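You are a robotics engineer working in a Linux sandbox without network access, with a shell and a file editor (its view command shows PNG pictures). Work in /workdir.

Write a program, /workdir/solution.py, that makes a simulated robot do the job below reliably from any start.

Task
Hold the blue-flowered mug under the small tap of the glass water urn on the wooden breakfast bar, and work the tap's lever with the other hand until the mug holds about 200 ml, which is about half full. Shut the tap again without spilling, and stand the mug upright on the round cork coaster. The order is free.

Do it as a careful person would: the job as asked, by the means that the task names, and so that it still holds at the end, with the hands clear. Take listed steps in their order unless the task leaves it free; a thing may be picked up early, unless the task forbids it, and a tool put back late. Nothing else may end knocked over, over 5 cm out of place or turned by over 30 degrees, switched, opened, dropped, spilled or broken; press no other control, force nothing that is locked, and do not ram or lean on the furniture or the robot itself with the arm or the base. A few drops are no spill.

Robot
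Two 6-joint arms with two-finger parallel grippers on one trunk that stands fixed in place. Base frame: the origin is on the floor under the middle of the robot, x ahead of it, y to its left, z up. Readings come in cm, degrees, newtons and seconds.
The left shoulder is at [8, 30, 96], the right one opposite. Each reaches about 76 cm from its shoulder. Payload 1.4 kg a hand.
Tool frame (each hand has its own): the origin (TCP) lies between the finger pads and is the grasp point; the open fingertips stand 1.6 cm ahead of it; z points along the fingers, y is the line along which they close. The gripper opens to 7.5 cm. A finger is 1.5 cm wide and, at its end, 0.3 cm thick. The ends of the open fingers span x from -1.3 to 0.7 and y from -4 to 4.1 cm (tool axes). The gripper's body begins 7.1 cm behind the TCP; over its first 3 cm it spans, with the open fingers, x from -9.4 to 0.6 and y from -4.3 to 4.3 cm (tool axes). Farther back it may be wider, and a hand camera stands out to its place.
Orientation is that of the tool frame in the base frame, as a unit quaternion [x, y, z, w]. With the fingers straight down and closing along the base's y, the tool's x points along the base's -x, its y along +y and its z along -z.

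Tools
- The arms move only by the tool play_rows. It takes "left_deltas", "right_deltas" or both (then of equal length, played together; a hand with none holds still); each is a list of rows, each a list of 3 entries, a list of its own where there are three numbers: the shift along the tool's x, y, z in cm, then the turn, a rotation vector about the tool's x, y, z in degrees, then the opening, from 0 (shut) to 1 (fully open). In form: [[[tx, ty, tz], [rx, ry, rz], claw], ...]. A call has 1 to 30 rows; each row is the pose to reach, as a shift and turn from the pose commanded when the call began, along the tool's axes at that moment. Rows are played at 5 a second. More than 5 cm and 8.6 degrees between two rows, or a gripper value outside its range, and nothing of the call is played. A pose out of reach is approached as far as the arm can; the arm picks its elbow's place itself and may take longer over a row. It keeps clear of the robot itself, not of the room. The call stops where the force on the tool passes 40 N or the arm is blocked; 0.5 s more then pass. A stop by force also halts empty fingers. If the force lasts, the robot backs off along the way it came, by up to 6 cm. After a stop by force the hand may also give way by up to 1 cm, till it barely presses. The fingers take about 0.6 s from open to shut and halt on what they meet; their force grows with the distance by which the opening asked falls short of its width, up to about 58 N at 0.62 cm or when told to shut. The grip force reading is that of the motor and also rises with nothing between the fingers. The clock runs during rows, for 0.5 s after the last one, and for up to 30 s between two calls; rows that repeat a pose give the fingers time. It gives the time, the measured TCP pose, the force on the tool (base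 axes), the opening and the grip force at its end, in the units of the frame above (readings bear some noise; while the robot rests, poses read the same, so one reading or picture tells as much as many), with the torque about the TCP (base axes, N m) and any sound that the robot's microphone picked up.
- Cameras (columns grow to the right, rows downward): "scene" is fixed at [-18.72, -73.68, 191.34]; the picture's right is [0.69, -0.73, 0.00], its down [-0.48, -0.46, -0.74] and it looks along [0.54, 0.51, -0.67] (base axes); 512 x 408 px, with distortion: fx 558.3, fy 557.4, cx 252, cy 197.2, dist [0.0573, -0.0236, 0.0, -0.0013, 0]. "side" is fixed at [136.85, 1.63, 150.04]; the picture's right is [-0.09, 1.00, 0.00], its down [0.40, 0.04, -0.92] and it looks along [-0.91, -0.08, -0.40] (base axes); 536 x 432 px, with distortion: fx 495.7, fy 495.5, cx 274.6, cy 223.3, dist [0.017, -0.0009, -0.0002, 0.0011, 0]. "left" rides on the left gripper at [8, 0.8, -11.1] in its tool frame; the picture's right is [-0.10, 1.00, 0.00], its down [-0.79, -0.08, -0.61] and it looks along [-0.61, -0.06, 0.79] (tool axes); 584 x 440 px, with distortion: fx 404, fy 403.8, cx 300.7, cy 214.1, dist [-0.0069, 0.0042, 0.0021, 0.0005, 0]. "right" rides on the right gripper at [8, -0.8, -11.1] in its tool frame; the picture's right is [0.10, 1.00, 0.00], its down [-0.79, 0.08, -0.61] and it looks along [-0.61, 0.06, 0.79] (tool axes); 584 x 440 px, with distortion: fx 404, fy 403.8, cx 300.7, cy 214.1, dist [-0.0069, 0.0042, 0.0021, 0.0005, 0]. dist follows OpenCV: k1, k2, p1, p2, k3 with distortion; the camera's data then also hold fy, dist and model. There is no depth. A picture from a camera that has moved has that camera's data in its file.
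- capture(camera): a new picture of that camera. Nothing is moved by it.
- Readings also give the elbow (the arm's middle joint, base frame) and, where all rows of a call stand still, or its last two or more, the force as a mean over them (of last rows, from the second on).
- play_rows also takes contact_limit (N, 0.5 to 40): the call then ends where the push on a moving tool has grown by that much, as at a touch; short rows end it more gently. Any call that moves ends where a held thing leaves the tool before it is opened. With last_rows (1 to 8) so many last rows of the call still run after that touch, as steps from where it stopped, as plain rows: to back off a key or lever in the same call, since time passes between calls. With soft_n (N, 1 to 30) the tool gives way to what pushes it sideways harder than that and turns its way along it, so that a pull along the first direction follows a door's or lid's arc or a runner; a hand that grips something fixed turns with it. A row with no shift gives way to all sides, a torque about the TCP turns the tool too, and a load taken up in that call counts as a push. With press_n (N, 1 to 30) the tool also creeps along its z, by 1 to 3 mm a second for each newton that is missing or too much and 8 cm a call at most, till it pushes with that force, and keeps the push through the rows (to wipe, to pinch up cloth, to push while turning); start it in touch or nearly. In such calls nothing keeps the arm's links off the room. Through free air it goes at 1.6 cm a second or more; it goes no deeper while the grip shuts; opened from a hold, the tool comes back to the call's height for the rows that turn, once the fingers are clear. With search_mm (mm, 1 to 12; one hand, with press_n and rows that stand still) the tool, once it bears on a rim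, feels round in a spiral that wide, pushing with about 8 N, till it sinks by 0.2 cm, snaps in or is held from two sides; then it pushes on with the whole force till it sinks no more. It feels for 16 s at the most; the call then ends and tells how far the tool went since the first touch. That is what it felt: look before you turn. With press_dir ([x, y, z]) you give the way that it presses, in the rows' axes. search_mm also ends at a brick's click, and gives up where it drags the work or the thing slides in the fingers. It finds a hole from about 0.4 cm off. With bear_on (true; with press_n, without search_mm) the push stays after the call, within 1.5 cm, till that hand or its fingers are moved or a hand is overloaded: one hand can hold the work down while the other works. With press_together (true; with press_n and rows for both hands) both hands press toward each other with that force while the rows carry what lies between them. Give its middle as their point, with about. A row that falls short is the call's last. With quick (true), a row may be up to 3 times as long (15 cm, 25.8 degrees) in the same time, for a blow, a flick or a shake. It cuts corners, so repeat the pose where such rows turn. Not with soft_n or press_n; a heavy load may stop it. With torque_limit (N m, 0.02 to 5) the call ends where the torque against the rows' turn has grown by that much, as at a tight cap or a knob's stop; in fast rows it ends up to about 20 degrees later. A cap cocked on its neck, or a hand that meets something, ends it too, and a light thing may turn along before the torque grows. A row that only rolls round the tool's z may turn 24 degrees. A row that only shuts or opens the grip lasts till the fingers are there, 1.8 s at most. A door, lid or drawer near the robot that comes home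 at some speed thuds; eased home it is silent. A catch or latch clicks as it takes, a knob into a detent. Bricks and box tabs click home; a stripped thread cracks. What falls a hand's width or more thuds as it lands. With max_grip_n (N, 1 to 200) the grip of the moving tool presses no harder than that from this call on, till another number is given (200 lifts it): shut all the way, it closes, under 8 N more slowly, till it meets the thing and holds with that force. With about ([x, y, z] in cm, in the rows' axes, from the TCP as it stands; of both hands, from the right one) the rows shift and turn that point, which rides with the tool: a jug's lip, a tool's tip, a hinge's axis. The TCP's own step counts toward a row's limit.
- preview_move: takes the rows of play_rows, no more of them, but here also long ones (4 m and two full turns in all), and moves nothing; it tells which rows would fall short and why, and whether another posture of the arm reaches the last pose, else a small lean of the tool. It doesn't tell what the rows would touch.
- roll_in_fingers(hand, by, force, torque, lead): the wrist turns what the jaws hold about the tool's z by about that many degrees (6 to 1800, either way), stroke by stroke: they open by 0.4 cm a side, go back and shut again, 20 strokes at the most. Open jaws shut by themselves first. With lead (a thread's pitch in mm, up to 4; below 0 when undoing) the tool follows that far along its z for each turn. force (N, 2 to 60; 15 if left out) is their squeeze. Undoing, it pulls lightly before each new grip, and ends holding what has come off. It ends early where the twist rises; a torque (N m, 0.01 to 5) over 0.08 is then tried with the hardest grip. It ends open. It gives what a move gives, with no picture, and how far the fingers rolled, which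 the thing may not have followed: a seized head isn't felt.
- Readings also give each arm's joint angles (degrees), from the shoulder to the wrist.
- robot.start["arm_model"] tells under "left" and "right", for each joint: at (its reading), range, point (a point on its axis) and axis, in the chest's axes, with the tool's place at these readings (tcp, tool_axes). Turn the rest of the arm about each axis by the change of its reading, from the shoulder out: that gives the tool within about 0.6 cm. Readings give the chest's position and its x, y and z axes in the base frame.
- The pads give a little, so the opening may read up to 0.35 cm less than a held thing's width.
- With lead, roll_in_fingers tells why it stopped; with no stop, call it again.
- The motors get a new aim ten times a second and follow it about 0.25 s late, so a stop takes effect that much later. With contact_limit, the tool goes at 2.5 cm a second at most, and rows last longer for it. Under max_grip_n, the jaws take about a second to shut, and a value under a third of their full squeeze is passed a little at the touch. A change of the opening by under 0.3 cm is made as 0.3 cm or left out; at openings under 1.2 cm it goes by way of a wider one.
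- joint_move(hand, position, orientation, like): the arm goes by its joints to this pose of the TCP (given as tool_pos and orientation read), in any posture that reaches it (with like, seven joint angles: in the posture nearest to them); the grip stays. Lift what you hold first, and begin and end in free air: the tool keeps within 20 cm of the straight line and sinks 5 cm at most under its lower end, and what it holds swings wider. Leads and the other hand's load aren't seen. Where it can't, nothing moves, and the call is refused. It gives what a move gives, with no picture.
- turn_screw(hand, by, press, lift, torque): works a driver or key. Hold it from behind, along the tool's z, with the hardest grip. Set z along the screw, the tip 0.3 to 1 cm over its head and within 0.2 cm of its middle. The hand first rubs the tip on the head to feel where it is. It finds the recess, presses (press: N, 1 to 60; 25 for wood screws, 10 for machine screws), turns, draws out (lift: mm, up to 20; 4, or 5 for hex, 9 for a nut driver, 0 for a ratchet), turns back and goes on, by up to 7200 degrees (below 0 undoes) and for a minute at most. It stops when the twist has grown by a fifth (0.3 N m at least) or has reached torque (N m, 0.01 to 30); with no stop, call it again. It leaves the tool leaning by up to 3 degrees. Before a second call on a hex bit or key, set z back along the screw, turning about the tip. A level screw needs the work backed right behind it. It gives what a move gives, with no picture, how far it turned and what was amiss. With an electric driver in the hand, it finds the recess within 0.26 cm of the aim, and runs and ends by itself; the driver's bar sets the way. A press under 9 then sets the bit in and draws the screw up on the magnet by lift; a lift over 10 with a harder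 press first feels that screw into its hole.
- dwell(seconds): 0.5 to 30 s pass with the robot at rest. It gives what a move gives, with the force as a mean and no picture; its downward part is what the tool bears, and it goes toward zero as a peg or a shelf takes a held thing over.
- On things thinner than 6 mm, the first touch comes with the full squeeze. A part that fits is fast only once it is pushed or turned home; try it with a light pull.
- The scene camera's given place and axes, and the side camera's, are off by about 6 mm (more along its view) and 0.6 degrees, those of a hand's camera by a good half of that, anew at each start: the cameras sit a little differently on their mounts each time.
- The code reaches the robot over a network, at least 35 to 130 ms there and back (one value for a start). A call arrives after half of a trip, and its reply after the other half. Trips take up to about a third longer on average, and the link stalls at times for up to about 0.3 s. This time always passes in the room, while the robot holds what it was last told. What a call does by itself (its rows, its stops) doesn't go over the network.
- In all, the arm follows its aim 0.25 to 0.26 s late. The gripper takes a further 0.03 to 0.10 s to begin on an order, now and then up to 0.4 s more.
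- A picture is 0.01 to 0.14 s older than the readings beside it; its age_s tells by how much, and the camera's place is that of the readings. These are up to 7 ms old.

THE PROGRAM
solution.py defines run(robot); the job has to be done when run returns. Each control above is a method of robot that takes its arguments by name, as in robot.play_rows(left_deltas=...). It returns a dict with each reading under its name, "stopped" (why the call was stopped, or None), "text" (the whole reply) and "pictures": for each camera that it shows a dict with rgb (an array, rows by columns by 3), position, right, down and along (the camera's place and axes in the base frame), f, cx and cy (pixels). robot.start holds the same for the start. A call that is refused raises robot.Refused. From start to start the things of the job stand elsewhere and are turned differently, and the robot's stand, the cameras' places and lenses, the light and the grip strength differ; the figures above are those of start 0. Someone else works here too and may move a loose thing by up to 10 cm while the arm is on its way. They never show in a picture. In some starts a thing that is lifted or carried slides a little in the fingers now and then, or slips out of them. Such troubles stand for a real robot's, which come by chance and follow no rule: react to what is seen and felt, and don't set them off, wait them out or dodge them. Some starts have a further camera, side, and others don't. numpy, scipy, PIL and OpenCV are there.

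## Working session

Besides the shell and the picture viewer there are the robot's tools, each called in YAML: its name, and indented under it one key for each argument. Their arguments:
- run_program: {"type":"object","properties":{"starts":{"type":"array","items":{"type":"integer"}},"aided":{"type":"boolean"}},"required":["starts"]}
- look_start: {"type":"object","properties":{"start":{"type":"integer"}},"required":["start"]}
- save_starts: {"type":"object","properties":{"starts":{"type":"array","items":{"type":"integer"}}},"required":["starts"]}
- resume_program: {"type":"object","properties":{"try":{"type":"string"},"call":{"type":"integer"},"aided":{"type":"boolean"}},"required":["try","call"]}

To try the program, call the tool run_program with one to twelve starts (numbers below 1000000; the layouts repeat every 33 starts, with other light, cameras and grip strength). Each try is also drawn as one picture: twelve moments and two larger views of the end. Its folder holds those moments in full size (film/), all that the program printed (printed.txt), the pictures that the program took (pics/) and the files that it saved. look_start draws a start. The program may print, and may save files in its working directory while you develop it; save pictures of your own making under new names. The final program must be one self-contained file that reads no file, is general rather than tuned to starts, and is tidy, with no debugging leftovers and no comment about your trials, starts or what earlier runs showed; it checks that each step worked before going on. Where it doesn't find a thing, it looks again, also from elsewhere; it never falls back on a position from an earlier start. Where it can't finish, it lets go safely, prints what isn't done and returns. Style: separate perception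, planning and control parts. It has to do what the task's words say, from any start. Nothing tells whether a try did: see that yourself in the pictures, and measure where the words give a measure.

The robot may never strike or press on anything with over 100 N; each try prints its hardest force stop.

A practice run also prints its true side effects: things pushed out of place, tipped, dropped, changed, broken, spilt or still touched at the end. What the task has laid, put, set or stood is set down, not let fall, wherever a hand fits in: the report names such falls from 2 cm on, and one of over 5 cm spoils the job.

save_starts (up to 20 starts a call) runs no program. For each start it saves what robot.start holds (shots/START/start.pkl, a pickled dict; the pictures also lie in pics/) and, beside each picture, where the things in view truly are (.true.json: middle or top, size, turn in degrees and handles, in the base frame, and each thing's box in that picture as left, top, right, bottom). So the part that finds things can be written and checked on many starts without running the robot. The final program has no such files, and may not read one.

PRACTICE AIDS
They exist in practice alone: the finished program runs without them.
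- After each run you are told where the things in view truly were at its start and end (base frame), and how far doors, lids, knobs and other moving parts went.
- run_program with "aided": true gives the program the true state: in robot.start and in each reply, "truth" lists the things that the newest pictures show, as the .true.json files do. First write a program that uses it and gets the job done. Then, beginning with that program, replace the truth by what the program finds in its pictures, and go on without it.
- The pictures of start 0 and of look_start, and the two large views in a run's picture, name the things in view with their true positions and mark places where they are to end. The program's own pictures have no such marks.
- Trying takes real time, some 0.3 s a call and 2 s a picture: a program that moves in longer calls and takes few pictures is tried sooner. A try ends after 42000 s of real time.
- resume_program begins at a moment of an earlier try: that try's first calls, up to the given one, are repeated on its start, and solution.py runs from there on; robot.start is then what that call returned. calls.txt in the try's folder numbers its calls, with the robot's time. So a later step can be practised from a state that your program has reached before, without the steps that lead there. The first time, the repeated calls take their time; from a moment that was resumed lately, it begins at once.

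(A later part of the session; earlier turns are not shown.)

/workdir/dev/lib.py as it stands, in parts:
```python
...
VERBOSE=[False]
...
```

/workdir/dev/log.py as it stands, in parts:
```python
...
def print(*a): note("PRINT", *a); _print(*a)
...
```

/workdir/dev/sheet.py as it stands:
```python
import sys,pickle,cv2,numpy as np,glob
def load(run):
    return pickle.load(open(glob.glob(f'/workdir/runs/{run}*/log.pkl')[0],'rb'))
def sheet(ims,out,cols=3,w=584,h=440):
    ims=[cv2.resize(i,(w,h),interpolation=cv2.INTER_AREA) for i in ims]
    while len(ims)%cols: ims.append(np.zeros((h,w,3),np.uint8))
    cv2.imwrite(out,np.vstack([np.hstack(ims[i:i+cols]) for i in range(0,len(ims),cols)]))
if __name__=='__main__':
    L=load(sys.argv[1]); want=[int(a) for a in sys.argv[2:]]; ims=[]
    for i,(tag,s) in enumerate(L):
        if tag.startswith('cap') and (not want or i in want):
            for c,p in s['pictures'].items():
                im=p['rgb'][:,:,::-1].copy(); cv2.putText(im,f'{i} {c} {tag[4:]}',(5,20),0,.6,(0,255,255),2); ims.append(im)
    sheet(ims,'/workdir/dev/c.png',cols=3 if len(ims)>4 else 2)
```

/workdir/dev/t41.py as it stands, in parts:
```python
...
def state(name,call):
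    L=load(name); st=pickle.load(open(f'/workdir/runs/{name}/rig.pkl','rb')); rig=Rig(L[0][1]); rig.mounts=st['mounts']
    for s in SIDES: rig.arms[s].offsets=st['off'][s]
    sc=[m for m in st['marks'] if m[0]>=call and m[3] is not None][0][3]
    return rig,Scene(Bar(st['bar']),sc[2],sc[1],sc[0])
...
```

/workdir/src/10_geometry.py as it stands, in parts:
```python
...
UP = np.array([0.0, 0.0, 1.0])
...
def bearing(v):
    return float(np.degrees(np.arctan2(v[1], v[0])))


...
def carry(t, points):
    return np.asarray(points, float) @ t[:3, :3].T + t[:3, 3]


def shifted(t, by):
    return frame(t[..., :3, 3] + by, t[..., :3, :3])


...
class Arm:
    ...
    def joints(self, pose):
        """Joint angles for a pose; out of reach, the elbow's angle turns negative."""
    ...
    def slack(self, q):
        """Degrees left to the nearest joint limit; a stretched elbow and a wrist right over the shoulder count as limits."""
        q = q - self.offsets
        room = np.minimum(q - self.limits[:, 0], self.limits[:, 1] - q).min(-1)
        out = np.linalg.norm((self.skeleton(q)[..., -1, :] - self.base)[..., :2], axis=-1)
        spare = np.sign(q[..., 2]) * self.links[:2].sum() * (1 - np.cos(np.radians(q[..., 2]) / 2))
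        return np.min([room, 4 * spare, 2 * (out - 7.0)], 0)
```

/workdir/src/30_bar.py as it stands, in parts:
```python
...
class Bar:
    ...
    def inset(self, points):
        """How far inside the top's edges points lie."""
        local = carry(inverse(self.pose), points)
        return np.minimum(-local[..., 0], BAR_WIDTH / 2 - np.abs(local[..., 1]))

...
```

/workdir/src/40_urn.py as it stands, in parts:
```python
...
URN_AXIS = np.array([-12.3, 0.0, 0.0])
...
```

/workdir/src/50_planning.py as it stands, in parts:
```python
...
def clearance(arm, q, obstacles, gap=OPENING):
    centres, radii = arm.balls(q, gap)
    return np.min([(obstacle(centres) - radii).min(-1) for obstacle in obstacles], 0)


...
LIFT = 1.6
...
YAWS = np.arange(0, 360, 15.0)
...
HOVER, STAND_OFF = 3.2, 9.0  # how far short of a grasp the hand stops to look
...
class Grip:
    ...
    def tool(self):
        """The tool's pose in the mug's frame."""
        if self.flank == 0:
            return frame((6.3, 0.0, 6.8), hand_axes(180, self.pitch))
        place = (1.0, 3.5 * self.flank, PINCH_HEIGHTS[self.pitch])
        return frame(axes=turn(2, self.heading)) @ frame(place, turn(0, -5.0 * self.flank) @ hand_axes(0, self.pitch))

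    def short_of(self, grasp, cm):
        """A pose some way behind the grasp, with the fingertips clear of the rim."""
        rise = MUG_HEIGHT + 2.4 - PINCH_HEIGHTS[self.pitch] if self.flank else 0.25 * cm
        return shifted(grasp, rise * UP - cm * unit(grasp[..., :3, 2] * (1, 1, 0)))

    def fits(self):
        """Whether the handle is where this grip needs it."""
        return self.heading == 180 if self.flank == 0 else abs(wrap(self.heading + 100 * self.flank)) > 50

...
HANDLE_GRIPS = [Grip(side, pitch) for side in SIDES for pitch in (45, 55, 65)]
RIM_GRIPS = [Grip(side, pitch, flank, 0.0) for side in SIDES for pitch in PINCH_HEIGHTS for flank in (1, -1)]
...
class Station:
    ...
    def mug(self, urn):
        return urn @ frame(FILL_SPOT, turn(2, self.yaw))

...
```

```bash
cd /workdir; ls runs/ runs/029*; cat dev/t41.py; cat dev/o.sh; cat dev/mk.sh; cat dev/mock.py | head -150
```

```text
runs/:
003_start0
004_start0
004_start24
004_start31
005_start33
005_start34
005_start35
005_start36
005_start37
005_start38
005_start39
005_start40
005_start41
005_start42
005_start43
005_start44
006_start45
006_start46
006_start47
006_start49
006_start50
006_start51
006_start52
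006_start56
006_start60
006_start62
006_start63
006_start64
007_start36
008_start3
009_start3
010_start3
011_start3
012_start3
013_start3
014_start66
014_start67
014_start68
014_start69
015_start66
016_start66
017_start66
018_start66
019_start66
020_start66
021_start66
022_start66
023_start68
024_start67
025_start15
025_start20
025_start21
025_start22
026_start24
026_start25
026_start26
026_start28
026_start32
026_start48
027_start24
028_start25
029_start101
029_start107
029_start109
029_start111
029_start115
029_start117
029_start118
029_start126
029_start99

runs/029_start101:
calls.txt
film
film.png
log.pkl
out.txt
pics
printed.txt
rig.pkl
solution.py

runs/029_start107:
calls.txt
film
film.png
log.pkl
out.txt
pics
printed.txt
rig.pkl
solution.py

runs/029_start109:
calls.txt
film
film.png
log.pkl
out.txt
pics
printed.txt
rig.pkl
solution.py

runs/029_start111:
calls.txt
film
film.png
log.pkl
out.txt
pics
printed.txt
rig.pkl
solution.py

runs/029_start115:
calls.txt
film
film.png
log.pkl
out.txt
pics
printed.txt
rig.pkl
solution.py

runs/029_start117:
calls.txt
film
film.png
log.pkl
out.txt
pics
printed.txt
rig.pkl
solution.py

runs/029_start118:
calls.txt
film
film.png
log.pkl
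out.txt
pics
printed.txt
rig.pkl
solution.py

runs/029_start126:
calls.txt
film
film.png
log.pkl
out.txt
pics
printed.txt
rig.pkl
solution.py

runs/029_start99:
calls.txt
film
film.png
log.pkl
out.txt
pics
printed.txt
rig.pkl
solution.py
exec(open('/workdir/dev/lib.py').read())
def state(name,call):
    L=load(name); st=pickle.load(open(f'/workdir/runs/{name}/rig.pkl','rb')); rig=Rig(L[0][1]); rig.mounts=st['mounts']
    for s in SIDES: rig.arms[s].offsets=st['off'][s]
    sc=[m for m in st['marks'] if m[0]>=call and m[3] is not None][0][3]
    return rig,Scene(Bar(st['bar']),sc[2],sc[1],sc[0])
if __name__=='__main__':
    VERBOSE[0]=True
    rig,sc=state('025_start15',52); print(sc.urn[:3,3],bearing(sc.urn[:3,0]),sc.mug[:3,3],sc.bar.inset(sc.mug[:3,3]),sc.bar.inset(sc.urn[:3,3]))
    S=plan_station(rig.arms,sc); goal=S.mug(sc.urn)
    R=Roadmap(rig.arms,sc,goal[:3,3],False)
    print(wrap(R.yaws))
    c=R.costs(rig.arms,replace(S.grip),False)[:,12]; print('goal carrying',c[0,1]); print('start carrying',c[0,0]); print('start changing',c[1,0])
    for g in R.grips:
        c=R.costs(rig.arms,g,False); k=np.isfinite(c[1,:,0,0]); 
        if k.any(): print(g,YAWS[k],c[1,k,0,0])
    far=dijkstra(R.graph,directed=False,indices=R.standing[0,0]); 
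    for j,g in enumerate(R.grips): print(g,np.isfinite(far[R.held[j]]).sum(), np.isfinite(far[R.held[j]][:,1]).sum())
#!/bin/bash
# dev/o.sh run [from [count]] : compact log after the survey
sed -n '/station (/,$p' /workdir/runs/$1*/out.txt | grep -v "look scene\|look side\|^left_\|^right_\|^chest\|look left$\|look right$\|fit_mug \['s\|__init__\| reach " | sed 's/  */ /g; s/TRUE mug/T/; s/ lever -\?0.0$//; s/\[ /[/g; s/Grip(side=//; s/floor [0-9.]* //' | cut -c1-170 | tail -n +${2:-1} | head -${3:-400}
#!/bin/bash
cd /workdir; cat src/*.py dev/log.py "$@" > solution.py; python3 -m py_compile solution.py
exec(open('/workdir/dev/lib.py').read())
import traceback
S=pickle.load(open('/workdir/dev/scenes.pkl','rb'))
Arm.friction=lambda s,q: np.zeros(6); Arm.STIFFNESS=np.full(6,1e9)
class Mock:
    class Refused(Exception): pass
    def __init__(s,k,slip=None,move=None):
        name,bp,u,c,m=S[k]; s.start=pickle.load(open(f'/workdir/shots/{k}/start.pkl','rb')); m=m.copy(); m[2,3]=u[2,3]; c=c.copy(); c[2]=u[2,3]+.7
        s.w=Scene(Bar(bp),u,c,m); s.rig=Rig(s.start); s.T={x:read_pose(s.start,x) for x in SIDES}; s.gap={x:7.5 for x in SIDES}
        s.clock=0; s.held=None; s.lever=None; s.angle=0; s.water=0; s.n=0; s.pics=0; s.worst={}; s.grips=[]; s.slip=slip; s.move=move; s.carried=0
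    def reading(s,why=None):
        r=dict(clock=s.clock,stopped=why)
        for x in SIDES: r[x+'_tool_pos']=s.T[x][:3,3]; r[x+'_orientation']=Rotation.from_matrix(s.T[x][:3,:3]).as_quat(); r[x+'_finger_gap']=s.gap[x]
        return r
    def tick(s,dt): s.clock+=dt; s.water+=0.3*max(0,s.angle-3)*dt
    def low(s,key,v):
        if v<s.worst.get(key,(99,))[0]: s.worst[key]=(round(float(v),1),s.n)
    def play_rows(s,**kw):
        s.n+=1; T0=dict(s.T); rows={k.split('_')[0]:v for k,v in kw.items()}
        for i in range(len(next(iter(rows.values())))):
            for x,r in rows.items():
                T=T0[x]@nudge(np.r_[r[i][1],r[i][0]]); f,a=apart(T,s.T[x]); assert f<=5 and a<=8.6 and len(r)<=30; s.T[x]=T; g=r[i][2]*7.5
                if g==0 and s.gap[x]>1:
                    p=carry(inverse(s.w.mug),T[:3,3]); q=carry(inverse(s.w.urn),T[:3,3]); s.gap[x]=0
                    if np.linalg.norm(p-(6.3,0,6.8))<1 or (abs(np.hypot(*p[:2])-3.7)<.6 and 7.2<p[2]<10.2): s.held=(x,inverse(T)@s.w.mug); s.gap[x]=.7; s.grips.append(x[0]+('H' if p[0]>5 else 'R'))
                    elif np.linalg.norm(q-(3.3,0,18.4))<1.5: s.lever=x; s.gap[x]=.78
                elif g>0:
                    s.gap[x]=g
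                    if s.held and s.held[0]==x: s.held=None; s.drop()
                    if s.lever==x: s.lever=None
                if s.held and s.held[0]==x:
                    s.w.mug=T@s.held[1]; s.carried+=1; s.low('inset',s.w.bar.inset(s.w.mug[:3,3])); s.low('mug-urn',s.w.from_furniture(s.w.mug[:3,3]+9*UP)-4.2)
                    if s.carried==s.slip: s.held=None; s.gap[x]=0; s.drop(); return s.reading('the held thing left the tool')
                if s.lever==x: s.angle=max(0,wrap(bearing(T[:3,2])-bearing(-s.w.urn[:3,0])))
                if s.move is not None and s.surveyed and np.linalg.norm(T[:3,3]-s.w.mug[:3,3]-5*UP)<14: s.w.mug=shifted(s.w.mug,s.move); s.move=None
            B={x:s.rig.arms[x].balls(s.rig.arms[x].joints(s.T[x]),s.gap[x]) for x in SIDES}
            for x in rows:
                c,r=B[x]; s.low('furn',(s.w.from_furniture(c)-r).min()); s.low('arms',(from_balls(*B[other(x)])(c)-r).min()); s.low('slack',s.rig.arms[x].slack(s.rig.arms[x].joints(s.T[x])))
                s.low('tap',(s.w.from_tap(c)-r)[6 if np.linalg.norm(carry(inverse(s.w.urn),s.T[x][:3,3])-(3.3,0,18.4))<6 else 0:].min())
                s.low('mug',(s.w.from_mug(c)-r)[6 if np.linalg.norm(s.T[x][:3,3]-s.w.mug[:3,3]-8*UP)<10 else 0:].min())
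            s.tick(.2)
        s.tick(.6); return s.reading()
    def drop(s):
        m=s.w.mug; s.w.mug=frame((*m[:2,3],s.w.urn[2,3]+.7*(np.linalg.norm((m[:3,3]-s.w.coaster)[:2])<5)),turn(2,bearing(m[:3,0])))
    def capture(s,camera):
        s.pics+=1; p=dict(s.start['pictures'][camera]); p['rgb']=p['rgb'][:16,:16]
        if camera in SIDES:
            C=s.T[camera]@s.rig.seats[camera]; p.update(position=C[:3,3],right=C[:3,0],down=C[:3,1],along=C[:3,2])
        return dict(pictures={camera:p})
def survey(body):
    raise_hands(body); tour(body,FIRST_TOUR); w=M.w; body.scene=Scene(w.bar,w.urn,w.coaster.copy(),w.mug.copy()); M.surveyed=True
def fit_mug(v,pose,**k): return M.w.mug.copy() if apart(pose,M.w.mug)[0]<3 else None
with_handle=lambda v,pose,trust=0: M.w.mug.copy()
find_mug=lambda v,bar: M.w.mug.copy()
fit_urn=lambda v,pose,**k: M.w.urn
lever_angle=lambda v,u: M.angle
water_in=lambda v,p: M.water if M.water>35 else None
fit_coaster=lambda v,p,s=0: M.w.coaster.copy() if np.linalg.norm((p-M.w.coaster)[:2])<3 else None
find_coaster=lambda v,bar: M.w.coaster.copy()
find_urn=lambda v,bar: M.w.urn
class Pattern:
    def __init__(s,v,m): pass
    def follow(s,v,m,t): return M.w.mug.copy() if apart(m,M.w.mug)[0]<1 else None
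args=[a for a in sys.argv[1:] if a[0]!='-']; VERBOSE[0]='-v' in sys.argv; rng=np.random.default_rng(len(sys.argv))
for k in [int(a) for a in args] or sorted(S):
    M=Mock(k); M.surveyed=False; t0=time.time()
    rng=np.random.default_rng([k,int(os.environ.get('SEED',0))])
    if '-s' in sys.argv: M.slip=int(rng.integers(10,170))
    if '-m' in sys.argv:
        while True:
            d=rng.uniform(6,10)*level(rng.uniform(0,360)); p=M.w.mug[:3,3]+d
            if M.w.bar.inset(p)>4 and M.w.from_furniture(p+20*UP)>8: M.move=d; break
    try: run(M)
    except Exception: traceback.print_exc()
    print(k,f'{M.clock:.0f}s calls {M.n} pics {M.pics} water {M.water:.0f} off {np.linalg.norm((M.w.mug[:3,3]-M.w.coaster)[:2]):.1f}',' '.join(M.grips),{a:(b if b[0]<1 else b[0]) for a,b in M.worst.items()},f'{time.time()-t0:.0f}')
```

```bash
cd /workdir; dev/o.sh 029_start126 1 60; cat dev/lib.py
```

```text
 station (8.061009274984565, Station(grip='right', pitch=65, flank=0, heading=180.0), yaw=105.0, pitch=80, angle=35))
 legs 229 [('r', 50, -1, 240, [51.0, -25.0], 163), ('r', 65, 0, 180, [56.0, -6.0], -122)]
#25 [42.1] pick_up 'right', pitch=50, flank=-1, heading=240.0)
 #27 [46.2] look right T [52.24 -32.87 95. ] yaw 118.0 tilt 0
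 fit_mug ['right'] [-0. -0. -0.07 -0.3 -0.32] 0.68 59 1.0 42.0
 fit_mug ['right'] [-0. -0. -0. -0.01 -0.01] 0.68 59 1.0 42.0
 handle 0.0 0.6 0.03
 #29 [46.2] sight [52.52 -32.67 94.77] yaw 118 tilt 0.0
 #31 [48.6] look right T [52.24 -32.87 95. ] yaw 118.0 tilt 0
 fit_mug ['right'] [-0. 0. 0.13 -0.11 0.07] 0.76 45 1.0 35.0
 #31 [48.6] sight [52.56 -32.51 94.84] yaw 118 tilt 0.0
 #35 [54.4] fingers right 0.0 gap 0.91 F [0.3, 0.7, 0.5] off [-0.35 0.09 0.31]
 #36 [54.4] look right T [52.18 -32.9 95.1 ] yaw 116.0 tilt 4
 fit_mug ['right'] [-1.19 1.83 -0.02 -0.17 0.03] 0.74 41 1.0 32.0
 #39 [57.6] look right T [52.88 -33. 96.3 ] yaw 116.0 tilt 3
 pattern [-0.02 -0.35 -0.03 0.01 0.01 0. ] 1.0 731
 #39 [57.6] check_hold [53.34 -32.61 95.9 ] yaw 118 tilt 1.7 in hand [-0.41 -0.47 -0.3 ] [-0.85 1.88 0.17]
#39 [57.6] carry_along
 #41 [61.9] look right T [50.78 -25.38 96.1 ] yaw 160.0 tilt 4
 pattern [0.38 -0.92 0.07 0.01 0.02 0. ] 0.91 731
 #41 [61.9] check_hold [51.09 -25.23 95.76] yaw 163 tilt 0.9 in hand [-0.49 -0.59 -0.33] [-1.51 2.49 -0.25]
#43 [63.9] set_down
 #46 [69.8] fingers right 4.4 gap 4.44 F [0.6, 0.1, -0.5] off [0.01 -0. 0.25]
 #48 [72.8] look right T [50.64 -25.28 95. ] yaw 157.0 tilt 0
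 fit_mug ['right'] [-0.01 -0.01 0.05 0.05 0.17] 0.84 62 0.95 42.0
 fit_mug ['right'] [-0.01 -0.01 0. 0. 0. ] 0.85 62 0.95 42.0
 handle -4.0 0.54 -0.08
 #50 [72.8] sight [50.79 -25.44 95.01] yaw 159 tilt 0.0
 legs 90 [('r', 65, 0, 180, [56.0, -6.0], -126)]
#50 [72.8] pick_up 'right', pitch=65, flank=0, heading=180.0)
 #52 [77.9] look right T [58.95 -23.65 95. ] yaw 158.0 tilt 0
 fit_mug ['right'] [-0. -0. 0.08 -0.82 -0.12] 0.22 76 0.73 48.0
PRINT Could not fill the mug this time, as the mug is not where it was.
#52 [77.9] set_down
#53 [80.8] find_mug_again
 #55 [85.7] look left T [58.95 -23.65 95. ] yaw 158.0 tilt 0
 #58 [94.7] look right T [58.95 -23.65 95. ] yaw 158.0 tilt 0
 find_mug 3.85
 fit_mug 4 [0. -0. 0.8 0.36 0.02] 0.46 299 0.89 157.0
 fit_mug ['left'] [0. -0. -0.81 -1.3 0.21] 0.69 56 1.0 25.0
 fit_mug ['right'] [0. -0. -0.12 -0. 0.08] 0.81 88 1.0 48.0
 handle 160.0 0.46 -0.23
 station (8.061009274984565, Station(grip='right', pitch=65, flank=0, heading=180.0), yaw=105.0, pitch=80, angle=35))
PRINT Could not fill the mug this time, as the hands have no way to bring the mug there.
#61 [98.8] set_down
#61 [98.8] find_mug_again
 #63 [105.3] look left T [58.95 -23.65 95. ] yaw 158.0 tilt 0
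 #66 [115.3] look right T [58.95 -23.65 95. ] yaw 158.0 tilt 0
 find_mug 4.14
 fit_mug 4 [-0.01 -0.01 -2.03 -0.42 1.02] 0.56 340 0.97 189.0
 fit_mug ['left'] [-0. -0. -0.07 0.03 0.05] 0.98 84 1.0 48.0
 fit_mug ['right'] [0. -0. 0.68 0.48 0.18] 0.78 85 1.0 48.0
 handle 160.0 0.34 -0.41
 station (8.061009274984565, Station(grip='right', pitch=65, flank=0, heading=180.0), yaw=105.0, pitch=80, angle=35))
PRINT Could not fill the mug this time, as the hands have no way to bring the mug there.
#69 [119.6] set_down
#69 [119.6] find_mug_again
 #71 [125.7] look left T [58.95 -23.65 95. ] yaw 158.0 tilt 0
 #74 [135.0] look right T [58.95 -23.65 95. ] yaw 158.0 tilt 0
 find_mug 3.98
import glob,sys,pickle,json,time
sys.path.insert(0,'/workdir/dev')
for f in sorted(glob.glob('/workdir/src/*.py')): exec(compile(open(f).read(),f,'exec'))
VERBOSE=[False]
def note(*a):
    if VERBOSE[0]: print(*a)
from sheet import load,sheet
np.set_printoptions(precision=2,suppress=True,linewidth=170)
def tool_of(s,side): return frame(s[side+'_tool_pos'],Rotation.from_quat(s[side+'_orientation']).as_matrix())
def last(L,i): return next(s for _,s in L[i::-1] if 'clock' in s and 'left_tool_pos' in s)
def truth(L,i=None): return {t['name']:t for _,s in L[:None if i is None else i+1] for t in s.get('truth') or []}
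def views_of(L,idx,rig):
    V=[]
    for i in idx:
        s=L[i][1]
        for c,p in s['pictures'].items():
            if i==0 and c in SIDES: continue
            v=rig.view(c,p,last(L,i).get(c+'_finger_gap')); v.i=i; V.append(v)
    return V
def circ(c, r, z, n=90):
    a = np.linspace(0, 2 * np.pi, n); return np.c_[c[0] + r * np.cos(a), c[1] + r * np.sin(a), np.full(n, z)]
def draw(im, v, X, col, k=1, off=(0, 0), dots=0):
    uv = (v.project(X) - off + .5) * k - .5
    if dots:
        for u in uv.reshape(-1,2): cv2.circle(im, tuple(np.round(u * 16).astype(int)), int(16*dots), col, -1, cv2.LINE_AA, 4)
    else: cv2.polylines(im, [np.round(uv * 16).astype(np.int32)], False, col, 1, cv2.LINE_AA, 4)
def mug_axis(t): return np.array(t['centre']) - 2.0 * level(t['yaw'])
import os
def calibrated(name, upto=23, redo=False):
    L=load(name); rig=Rig(L[0][1]); f=f'/workdir/dev/cache/{name}.pkl'; os.makedirs('/workdir/dev/cache',exist_ok=True)
    idx=[i for i in range(min(upto,len(L))) if L[i][1]['pictures']]
    if redo or not os.path.exists(f):
        V=views_of(L,idx,rig); pairs=pickle.load(open(f,'rb'))[2] if os.path.exists(f) else matched_sights(V); rig.n=rig.calibrate(V,pairs)
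        pickle.dump(({s:rig.arms[s].offsets for s in SIDES},rig.mounts,pairs),open(f,'wb'))
    off,rig.mounts,rig.pairs=pickle.load(open(f,'rb'))
    for s in SIDES: rig.arms[s].offsets=off[s]
    return L,rig,views_of(L,idx,rig)
def runs(pat): return [os.path.basename(r) for r in sorted(glob.glob('/workdir/runs/'+pat))]
def truth_urn(T):
    if 'water filter urn tap' in T:
        t=T['water filter urn tap']; p=np.array(t['pivot']); d=bearing(np.array(t['handles'][0])-p)-t['now']; d=round(d/45)*45
    elif 'water filter urn' in T:
        t=T['water filter urn']; d=t['yaw']-90; p=np.array(t['centre'])+10*level(d)
    else: return None
    return frame((p[0],p[1],95),turn(2,float(d)))
def job_views(name, cams=SIDES):
    """(view, mug, coaster, urn as the program thought before the look, truth) for each look after the survey"""
    L=load(name); st=pickle.load(open(f'/workdir/runs/{name}/rig.pkl','rb')); rig=Rig(L[0][1]); rig.mounts=st['mounts']; out=[]
    for s in SIDES: rig.arms[s].offsets=st['off'][s]
    for i,cam,pose,sc,balls in st['marks']:
        if sc is None or cam not in cams: continue
        v=View(cam,L[i][1]['pictures'][cam]); v.i=i; v.pose=pose; v.run=name
        if cam in SIDES:
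            v.gap=last(L,i)[cam+'_finger_gap']; v.tool=pose@inverse(rig.camera(cam))
            for part in gripper_hulls(v.gap): v.cover(carry(v.tool,part),0.0,12)
        for s in SIDES:
            if s!=cam: v.cover_balls(*balls[s])
        hide_behind_urn(v,sc[2]); out.append((v,*sc,truth(L,i)))
    return out
def true_mug(T):
    t=T['floral mug']; return frame(mug_axis(t)-(0,0,5),turn(2,float(t['yaw'])))
def overlay(v,M,text=''):
    im=v.rgb[:,:,::-1].copy()
    if M is not None:
        e=mug_outline(M,v); ok=v.locate(e.points)[1]; draw(im,v,e.points[ok],(0,255,0),dots=1.5); draw(im,v,e.points[~ok],(0,0,255),dots=1)
    cv2.putText(im,f'{v.run[-2:]}:{v.i} {text}',(5,430),0,.7,(0,255,255),2); return im
```

View /workdir/runs/029_start126/film.png

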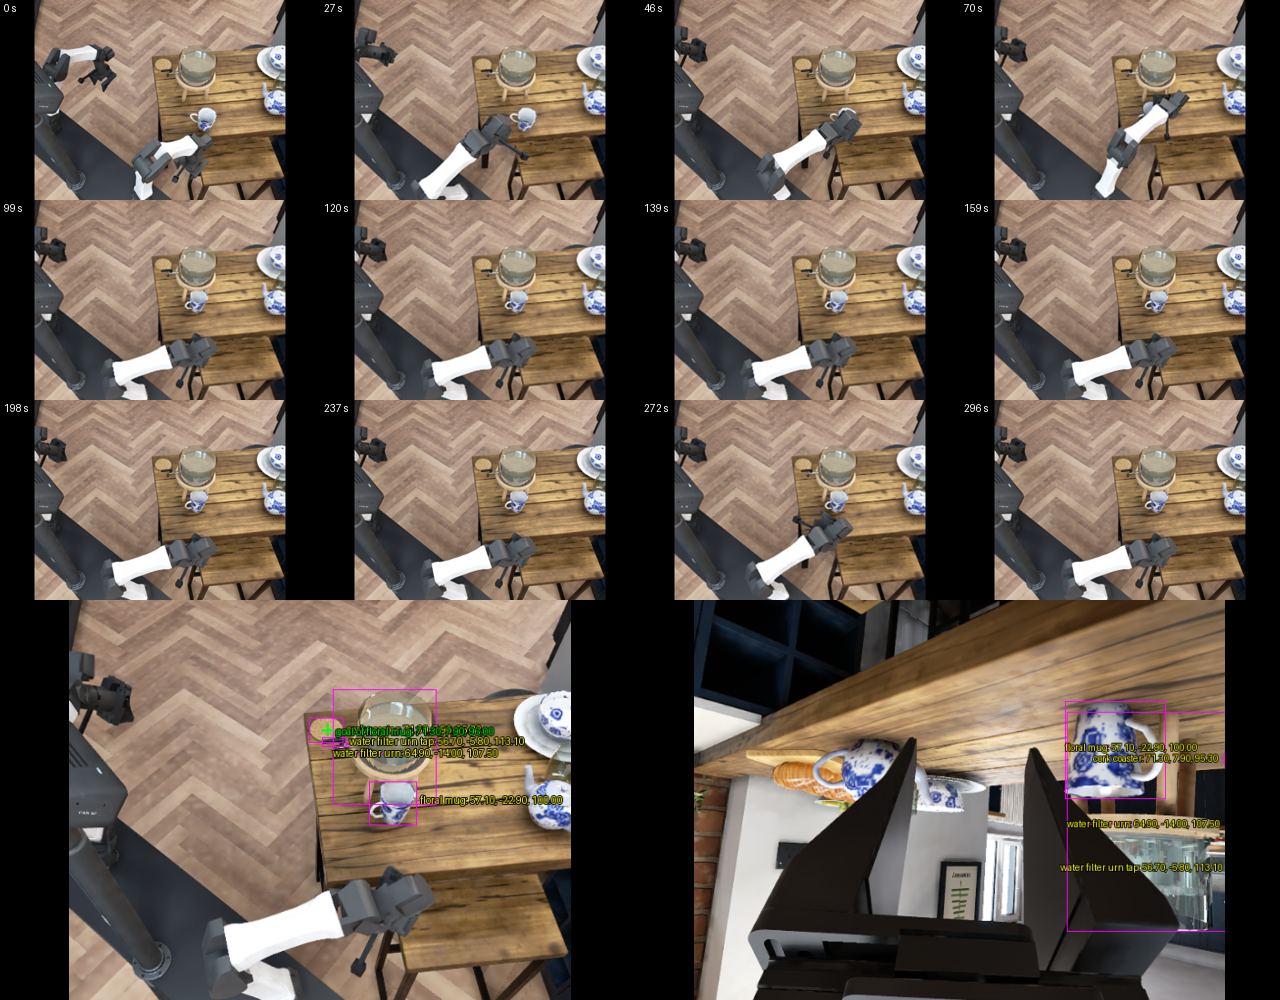

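```bash
cd /workdir/dev; cat > t50.py <<'EOF'
exec(open('/workdir/dev/t41.py').read().split("if __name__")[0])
VERBOSE[0]=True
rig,sc=state('029_start126',63); print(sc.urn[:3,3],bearing(sc.urn[:3,0]),sc.mug[:3,3],bearing(sc.mug[:3,0]),sc.bar.inset(sc.mug[:3,3]),'from urn axis',np.linalg.norm((carry(sc.urn,URN_AXIS)-sc.mug[:3,3])[:2]))
for g in HANDLE_GRIPS+[replace(g,heading=h) for g in RIM_GRIPS for h in YAWS]:
    if not g.fits(): continue
    arm=rig.arms[g.side]; P=sc.mug@g.tool(); poses=np.array([P,g.short_of(P,HOVER),g.short_of(P,STAND_OFF),shifted(P,LIFT*UP)])
    q=arm.joints(poses); sl=arm.slack(q)
    if sl.min()>0: print(g.side,g.pitch,g.flank,g.heading,'slack',sl,'room',clearance(arm,q,[sc.from_furniture,sc.from_tap]))
EOF
python3 t50.py
```

```text
[57.66 -7.53 94.78] 135.4047123615556 [ 58.8  -23.11  95.  ] 159.99999996523815 17.822658718903487 from urn axis 10.302956700725126
right 45 0 180.0 slack [34.1  39.2  38.4  30.11] room [1.17 4.02 7.67 1.17]
right 55 0 180.0 slack [49.16 53.92 49.79 45.19] room [1.84 4.61 7.77 1.84]
right 65 0 180.0 slack [51.51 48.56 42.33 51.51] room [1.79 3.91 7.87 1.79]
right 50 1 180.0 slack [10.95  6.86 17.47  7.47] room [-6.53 -3.59  1.8  -6.53]
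right 50 1 195.0 slack [21.12 18.56 32.99 17.52] room [-4.97 -1.95  3.73 -4.97]
right 50 -1 165.0 slack [26.43 21.   30.54 22.65] room [-1.08  0.43  4.41 -1.08]
right 50 -1 180.0 slack [30.73 27.43 41.45 26.93] room [-0.91  1.17  5.73 -0.91]
right 50 -1 195.0 slack [30.43 28.27 44.45 26.67] room [-0.82  1.71  6.52 -0.82]
right 50 -1 210.0 slack [26.05 23.99 39.88 22.37] room [-0.88  1.76  7.03 -0.88]
right 50 -1 225.0 slack [18.06 15.08 28.41 14.49] room [-1.39  1.62  7.23 -1.39]
right 50 -1 240.0 slack [ 6.85  2.08 11.05  3.41] room [-1.83  1.35  7.14 -1.83]
right 62 1 165.0 slack [12.16  8.29 12.75  8.84] room [-7.19 -5.03 -0.33 -7.19]
right 62 1 180.0 slack [27.28 26.11 36.64 23.81] room [-6.06 -3.57  1.78 -6.06]
right 62 1 195.0 slack [38.33 38.85 53.49 34.73] room [-5.05 -2.01  3.69 -5.05]
right 62 -1 165.0 slack [40.06 37.09 41.1  36.3 ] room [-0.82  0.81  4.44 -0.82]
right 62 -1 180.0 slack [46.51 46.05 51.9  42.71] room [-0.45  1.57  5.53 -0.45]
right 62 -1 195.0 slack [47.4  48.28 49.88 43.63] room [-0.4   1.67  6.34 -0.4 ]
right 62 -1 210.0 slack [43.42 44.45 52.53 39.73] room [-0.93  1.66  6.87 -0.93]
right 62 -1 225.0 slack [35.06 35.13 48.62 31.5 ] room [-1.45  1.52  7.11 -1.45]
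right 62 -1 240.0 slack [22.68 20.7  29.36 19.26] room [-1.91  1.27  7.04 -1.91]
right 62 -1 255.0 slack [6.08 1.13 3.27 2.82] room [-2.26  0.91  6.68 -2.26]
right 74 1 165.0 slack [28.57 27.21 24.41 25.46] room [-6.74 -5.02 -0.3  -6.74]
right 74 1 180.0 slack [43.96 45.5  39.79 40.7 ] room [-6.1  -3.59  1.78 -6.1 ]
right 74 1 195.0 slack [55.18 58.47 52.47 51.76] room [-5.11 -2.05  3.66 -5.11]
right 74 -1 165.0 slack [41.24 37.95 31.3  41.24] room [-0.56  1.17  4.27 -0.56]
right 74 -1 180.0 slack [59.9  57.52 49.14 58.66] room [-0.04  1.5   5.37 -0.04]
right 74 -1 195.0 slack [63.68 57.35 45.96 60.32] room [-0.41  1.6   5.45 -0.41]
right 74 -1 210.0 slack [60.27 59.53 48.23 56.76] room [-0.97  1.58  5.7  -0.97]
right 74 -1 225.0 slack [51.87 54.7  51.57 48.5 ] room [-1.5   1.45  6.36 -1.5 ]
right 74 -1 240.0 slack [39.28 39.04 33.2  36.08] room [-1.96  1.21  6.55 -1.96]
right 74 -1 255.0 slack [22.25 19.52 19.53 19.18] room [-2.31  0.86  6.06 -2.31]
```

```bash
cd /workdir; dev/o.sh 029_start109 1 75; sed -n '/station (/,$p' runs/029_start109/out.txt | grep " reach " | head -20
```

```text
 station (11.540369494418409, Station(grip='right', pitch=65, flank=0, heading=180.0), yaw=65.0, pitch=60, angle=20))
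 legs 561 [('r', 74, 1, 15, [53.0, 3.0], -23), ('l', 50, -1, 15, [53.0, 3.0], -98), ('r', 65, 0, 180, [57.0, 17.0], -113)]
#25 [42.8] pick_up 'right', pitch=74, flank=1, heading=15.0)
 #27 [47.7] look right T [69.15 -2.05 95. ] yaw 22.0 tilt 0
 fit_mug ['right'] [0. -0. -1.32 0.46 0.01] 0.62 40 1.0 23.0
 fit_mug ['right'] [0. -0. -0.07 -0.01 -0.02] 0.62 40 1.0 23.0
 handle 0.0 0.54 0.05
 #29 [47.7] sight [68.07 -1.8 94.89] yaw 22 tilt 0.0
 #31 [49.7] look right T [69.15 -2.05 95. ] yaw 22.0 tilt 0
 fit_mug ['right'] [0. 0. 0.07 0.1 -0.08] 0.7 37 1.0 21.0
 #31 [49.7] sight [68.1 -1.68 94.8 ] yaw 22 tilt 0.0
 #33 [53.4] fingers right 0.0 gap 0.86 F [-7.9, -4.3, 0.6] off [0.02 0.19 0.23]
 #34 [53.4] look right T [69.35 -1.95 95.2 ] yaw 22.0 tilt 2
 fit_mug ['right'] [0.95 -0.97 0.42 0.01 -0.06] 0.83 33 0.99 28.0
 #37 [56.6] look right T [69.57 -1.51 96.8 ] yaw 24.0 tilt 3
 pattern [-0.14 0.03 0.17 -0.06 0. 0.01] 1.0 560
 #37 [56.6] check_hold [68.67 -1.31 96.3 ] yaw 23 tilt 1.8 in hand [0.39 -0.02 -0.24] [1.17 -0.58 0.19]
#37 [56.6] carry_along
 #39 [60.1] look right T [61.52 -0.68 97.1 ] yaw 8.0 tilt 2
 pattern [0.01 -0.35 0.84 -0.02 0.04 0. ] 0.99 560
 #39 [60.1] check_hold [60.39 -0.26 96.67] yaw 7 tilt 1.1 in hand [0.39 0.17 -0.29] [2.04 -0.73 -0.01]
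 #41 [63.6] look right T [55.1 2.42 97. ] yaw -18.0 tilt 5
 pattern [-3.18 -5.29 -1.02 0.08 -0.03 -0.01] 0.94 560
 #41 [63.6] check_hold [54.47 2.98 96.6 ] yaw -19 tilt 4.8 in hand [1.43 0.39 -0.36] [3.25 -5.49 3.85]
#46 [68.7] set_down
 #49 [74.0] fingers right 4.4 gap 4.45 F [-3.7, -2.9, 7.0] off [-0.03 0.06 -0.69]
 #51 [76.6] look right T [58.15 0.95 94.3 ] yaw -22.0 tilt 53
 fit_mug ['right'] [-0. 0. 0.21 -0.94 0.34] 0.47 53 0.88 43.0
 fit_mug ['right'] [-0. 0. 0.03 -0. 0.02] 0.48 53 0.88 43.0
 handle 0.0 0.25 0.06
 #53 [76.6] sight [53.06 2.11 95.15] yaw -23 tilt 0.0
 legs 240 [('l', 50, -1, 15, [53.0, 3.0], -98), ('r', 65, 0, 180, [57.0, 17.0], -113)]
#53 [76.6] pick_up 'left', pitch=50, flank=-1, heading=15.0)
 #57 [90.9] look left T [61.28 5.17 92.9 ] yaw -69.0 tilt 83
 fit_mug ['left'] [-0. -0. 0.18 -0.97 0.34] 0.23 55 0.52 45.0
PRINT Could not fill the mug this time, as the mug is not where it was.
#57 [90.9] set_down
#58 [96.3] find_mug_again
 #60 [101.0] look left T [61.28 5.17 92.9 ] yaw -69.0 tilt 83
 #63 [110.4] look right T [61.28 5.17 92.9 ] yaw -69.0 tilt 83
 find_mug 3.2
 fit_mug 4 [-0. -0. -0.18 0.69 -0.22] 0.34 337 0.82 185.0
 fit_mug ['left'] [0. -0. 0.32 0.01 0.21] 0.35 73 0.83 39.0
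 fit_mug ['right'] [0. 0. -0.16 -0.05 -0.1 ] 0.32 88 0.86 48.0
 handle 56.0 0.06 -0.24
 station (11.540369494418409, Station(grip='right', pitch=65, flank=0, heading=180.0), yaw=65.0, pitch=60, angle=20))
 legs 306 [('l', 50, -1, 255, [53.0, 14.0], 116), ('l', 55, 0, 180, [53.0, 14.0], -154), ('r', 65, 0, 180, [57.0, 17.0], -124)]
#66 [115.1] pick_up 'left', pitch=50, flank=-1, heading=255.0)
 #68 [120.3] look left T [61.28 5.17 92.9 ] yaw -69.0 tilt 83
 fit_mug ['left'] [0. 0. 0.04 0.66 -0.39] 0.25 49 0.81 37.0
 fit_mug ['left'] [0. -0. 0.07 0.07 -0.24] 0.25 48 0.81 37.0
 handle -32.0 0.1 0.07
 #70 [120.3] sight [58.52 5.55 94.63] yaw 56 tilt 0.0
 #73 [123.4] look left T [61.28 5.17 92.9 ] yaw -69.0 tilt 83
 fit_mug ['left'] [-0. -0. 0.35 -0.32 -0.03] 0.31 39 0.71 24.0
PRINT Could not fill the mug this time, as the mug is not where it was.
#73 [123.4] set_down
#74 [128.0] find_mug_again
 #76 [132.2] look left T [61.28 5.17 92.9 ] yaw -69.0 tilt 83
 #79 [141.2] look right T [61.28 5.17 92.9 ] yaw -69.0 tilt 83
 find_mug 3.25
 fit_mug 4 [0. -0. 0.01 0.62 -0.2 ] 0.33 352 0.82 192.0
 fit_mug ['left'] [-0. -0. 0.24 -0.01 0.07] 0.31 88 0.79 48.0
 fit_mug ['right'] [0. 0. -0.13 -0.35 -0.12] 0.34 88 0.89 48.0
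 handle 54.0 -0.03 -0.18
 station (11.540369494418409, Station(grip='right', pitch=65, flank=0, heading=180.0), yaw=65.0, pitch=60, angle=20))
 legs 309 [('l', 50, -1, 255, [53.0, 14.0], 114), ('l', 55, 0, 180, [53.0, 14.0], -156), ('r', 65, 0, 180, [57.0, 17.0], -126)]
#82 [146.0] pick_up 'left', pitch=50, flank=-1, heading=255.0)
 #84 [151.3] look left T [61.28 5.17 92.9 ] yaw -69.0 tilt 83
 fit_mug ['left'] [0. -0. 0.03 0.63 -0.65] 0.27 49 0.8 37.0
 fit_mug ['left'] [0. -0. 0. -0.02 -0.09] 0.29 49 0.82 37.0
 handle -28.0 0.12 0.04
 #86 [151.3] sight [58.75 5.46 94.38] yaw 26 tilt 0.0
PRINT Could not fill the mug this time, as the mug's handle is not where it was.
#86 [151.3] set_down
  #30 [49.7] reach right err [-0.04  0.05 -0.05] 0.3 trim [0. 0. 0. 0. 0. 0.]
  #32 [52.0] reach right err [-0.06  0.09 -0.14] 0.3 trim [0. 0. 0. 0. 0. 0.]
  #36 [56.6] reach right err [0.1  0.15 0.15] 0.9 trim [-0.27 -0.3  -0.16 -0.66  0.55 -0.32]
  #46 [68.7] reach right err [-0.34 -0.61 -1.79] 0.5 trim [-0.25  2.5  -2.5   2.5   1.67  0.15]
  #72 [123.4] reach left err [0.17 0.26 0.04] 0.5 trim [ 0.49  0.37 -0.86  0.78 -0.13  0.2 ]
```

```bash
cd /workdir; cat dev/raw.py dev/jr.py; dev/o.sh 029_start118 1 200 | grep -n "swing\|inspect \[\|inspect (\|water\|pour\|PRINT\|STOP\|pick_up\|shut\|lever "
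```

```text
import sys; sys.path.insert(0,'/workdir/dev')
from sheet import load
import numpy as np
np.set_printoptions(precision=2,suppress=True,linewidth=200,legacy="1.25")
L=load(sys.argv[1]); side=sys.argv[2]
for i in range(int(sys.argv[3]),min(len(L),int(sys.argv[4])+1)):
    t,s=L[i]; kw=s.get('_kw',{})
    m=[x for x in s.get('truth') or [] if x['name']=='floral mug']
    ms=f"MUG {m[0]['centre']} yaw {m[0]['yaw']} tilt {m[0]['tilt']} foot {m[0]['foot_top_z']}" if m else ''
    if t.startswith('cap'): print(i,'cap',kw.get('camera'),ms); continue
    d=kw.get(side+'_deltas')
    print(i,t,s.get('clock'),'rows',len(d) if d else None,'pos',s[side+'_tool_pos'],'gap',s[side+'_finger_gap'],'gf',s[side+'_grasp_force'],'F',s[side+'_contact_force'],(s['stopped'] or '')[:60],[k for k in s if 'sound' in k or 'hear' in k],ms)
exec(open('/workdir/dev/lib.py').read())
L=load(sys.argv[1]); side=sys.argv[2]; rig=Rig(L[0][1]); arm=rig.arms[side]; aim=read_pose(L[0][1],side)
for i,(t,s) in enumerate(L[:int(sys.argv[4])+1]):
    d=s.get('_kw',{}).get(side+'_deltas')
    if d: aim=aim@nudge(np.r_[d[-1][1],d[-1][0]])
    if s.get('stopped'): aim=read_pose(s,side)
    if d and i>=int(sys.argv[3]):
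        print(i,np.array(s[side+'_tool_pos']),'aim',aim[:3,3],'q',arm.joints(read_pose(s,side)).round(1),'cmd-q',(arm.joints(aim)-arm.joints(read_pose(s,side))).round(1),'F',s[side+'_contact_force'],[k[:40] for k in s if 'reach' in k or 'keep' in k])
3:#25 [42.6] pick_up 'right', pitch=50, flank=1, heading=105.0)
24:PRINT Could not fill the mug this time, as the mug has slipped.
37:#56 [96.4] pick_up 'right', pitch=50, flank=1, heading=180.0)
55:PRINT Could not fill the mug this time, as the mug has slipped.
68:#84 [141.1] pick_up 'right', pitch=50, flank=1, heading=165.0)
95:#108 [168.5] pick_up 'right', pitch=65, flank=0, heading=180.0)
121: lever 0.0 1.01
122: water [] lowest [1.75]
123: #126 [191.7] inspect (0.0, None) expected 0 dose 0 urn [53.32 -9.35 95.23] yaw 135 tilt 0.0
124:#126 [191.7] pour 100.0
125:#126 [191.7] take_lever 0.0
129: #133 [202.5] look right T [51.33 -7.89 96.6 ] yaw -121.0 tilt 1 lever 0.4
132: #134 [204.6] swing 0.0 -> 35.0 got 35.2 T [-0.22, -0.01, -0.16] F [-3.3, 8.1, 0.1]
133:#136 [212.6] shut 0.18687675306443907 0.03268670955921493
134: #137 [214.5] swing 35.3 -> -1.3 got -0.5 T [-0.04, -0.09, 0.25] F [-4.5, 2.5, 0.7]
137: #140 [217.2] look right T [51.33 -7.79 96.9 ] yaw -121.0 tilt 1 lever 0.3
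140: #142 [222.8] look left T [51.33 -7.79 96.9 ] yaw -121.0 tilt 1 lever 0.3
143: lever 0.0 1.18
144: water [(3.8, 0.1)] lowest [1.75]
145: #142 [222.8] inspect (0.0, 103.97423208963899) expected 98 dose 316 urn [53.4 -9.36 95.18] yaw 135 tilt 0.0
146:#142 [222.8] pour 96.02576791036101
147:#142 [222.8] take_lever 0.0
148: #144 [228.4] look left T [51.33 -7.79 96.9 ] yaw -121.0 tilt 1 lever 0.3
151: #149 [233.6] look right T [51.33 -7.79 97. ] yaw -121.0 tilt 1 lever 0.4
154: #150 [235.7] swing 0.0 -> 35.0 got 35.5 T [-0.21, -0.06, -0.18] F [-6.3, 10.1, 0.0]
155:#152 [242.7] shut 0.2755796603341878 0.0
156: #153 [244.6] swing 35.6 -> -1.2 got -0.4 T [-0.3, -0.23, 0.27] F [-4.8, 1.8, -1.6]
159: #156 [247.4] look right T [51.43 -7.79 97.1 ] yaw -121.0 tilt 1 lever 0.2
162: #158 [252.9] look left T [51.43 -7.79 97.1 ] yaw -121.0 tilt 1 lever 0.2
165: lever 0.0 1.24
166: water [(6.75, 0.17)] lowest [1.75]
167: #158 [252.9] inspect (0.0, 220.3811789040572) expected 198 dose 603 urn [53.32 -9.42 95.14] yaw 135 tilt 0.0
171: #161 [261.9] look right T [51.55 -6.34 96.8 ] yaw -141.0 tilt 1 lever 0.2
174: #163 [264.5] look right T [52.75 -1.85 96.8 ] yaw -158.0 tilt 1 lever 0.2
177: #165 [267.2] look right T [56.5 1.9 96.8] yaw 180.0 tilt 1 lever 0.2
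180: #167 [269.4] look right T [58.7 4.5 96.8] yaw 180.0 tilt 1 lever 0.2
185: #173 [278.0] look right T [58.8 4.7 95. ] yaw 180.0 tilt 0 lever 0.2
191:#175 [278.0] pick_up 'left', pitch=55, flank=0, heading=180.0)
192: #178 [289.0] look left T [58.8 4.7 95. ] yaw 180.0 tilt 0 lever 0.2
197: #182 [290.9] look left T [58.8 4.7 95. ] yaw 180.0 tilt 0 lever 0.2
```

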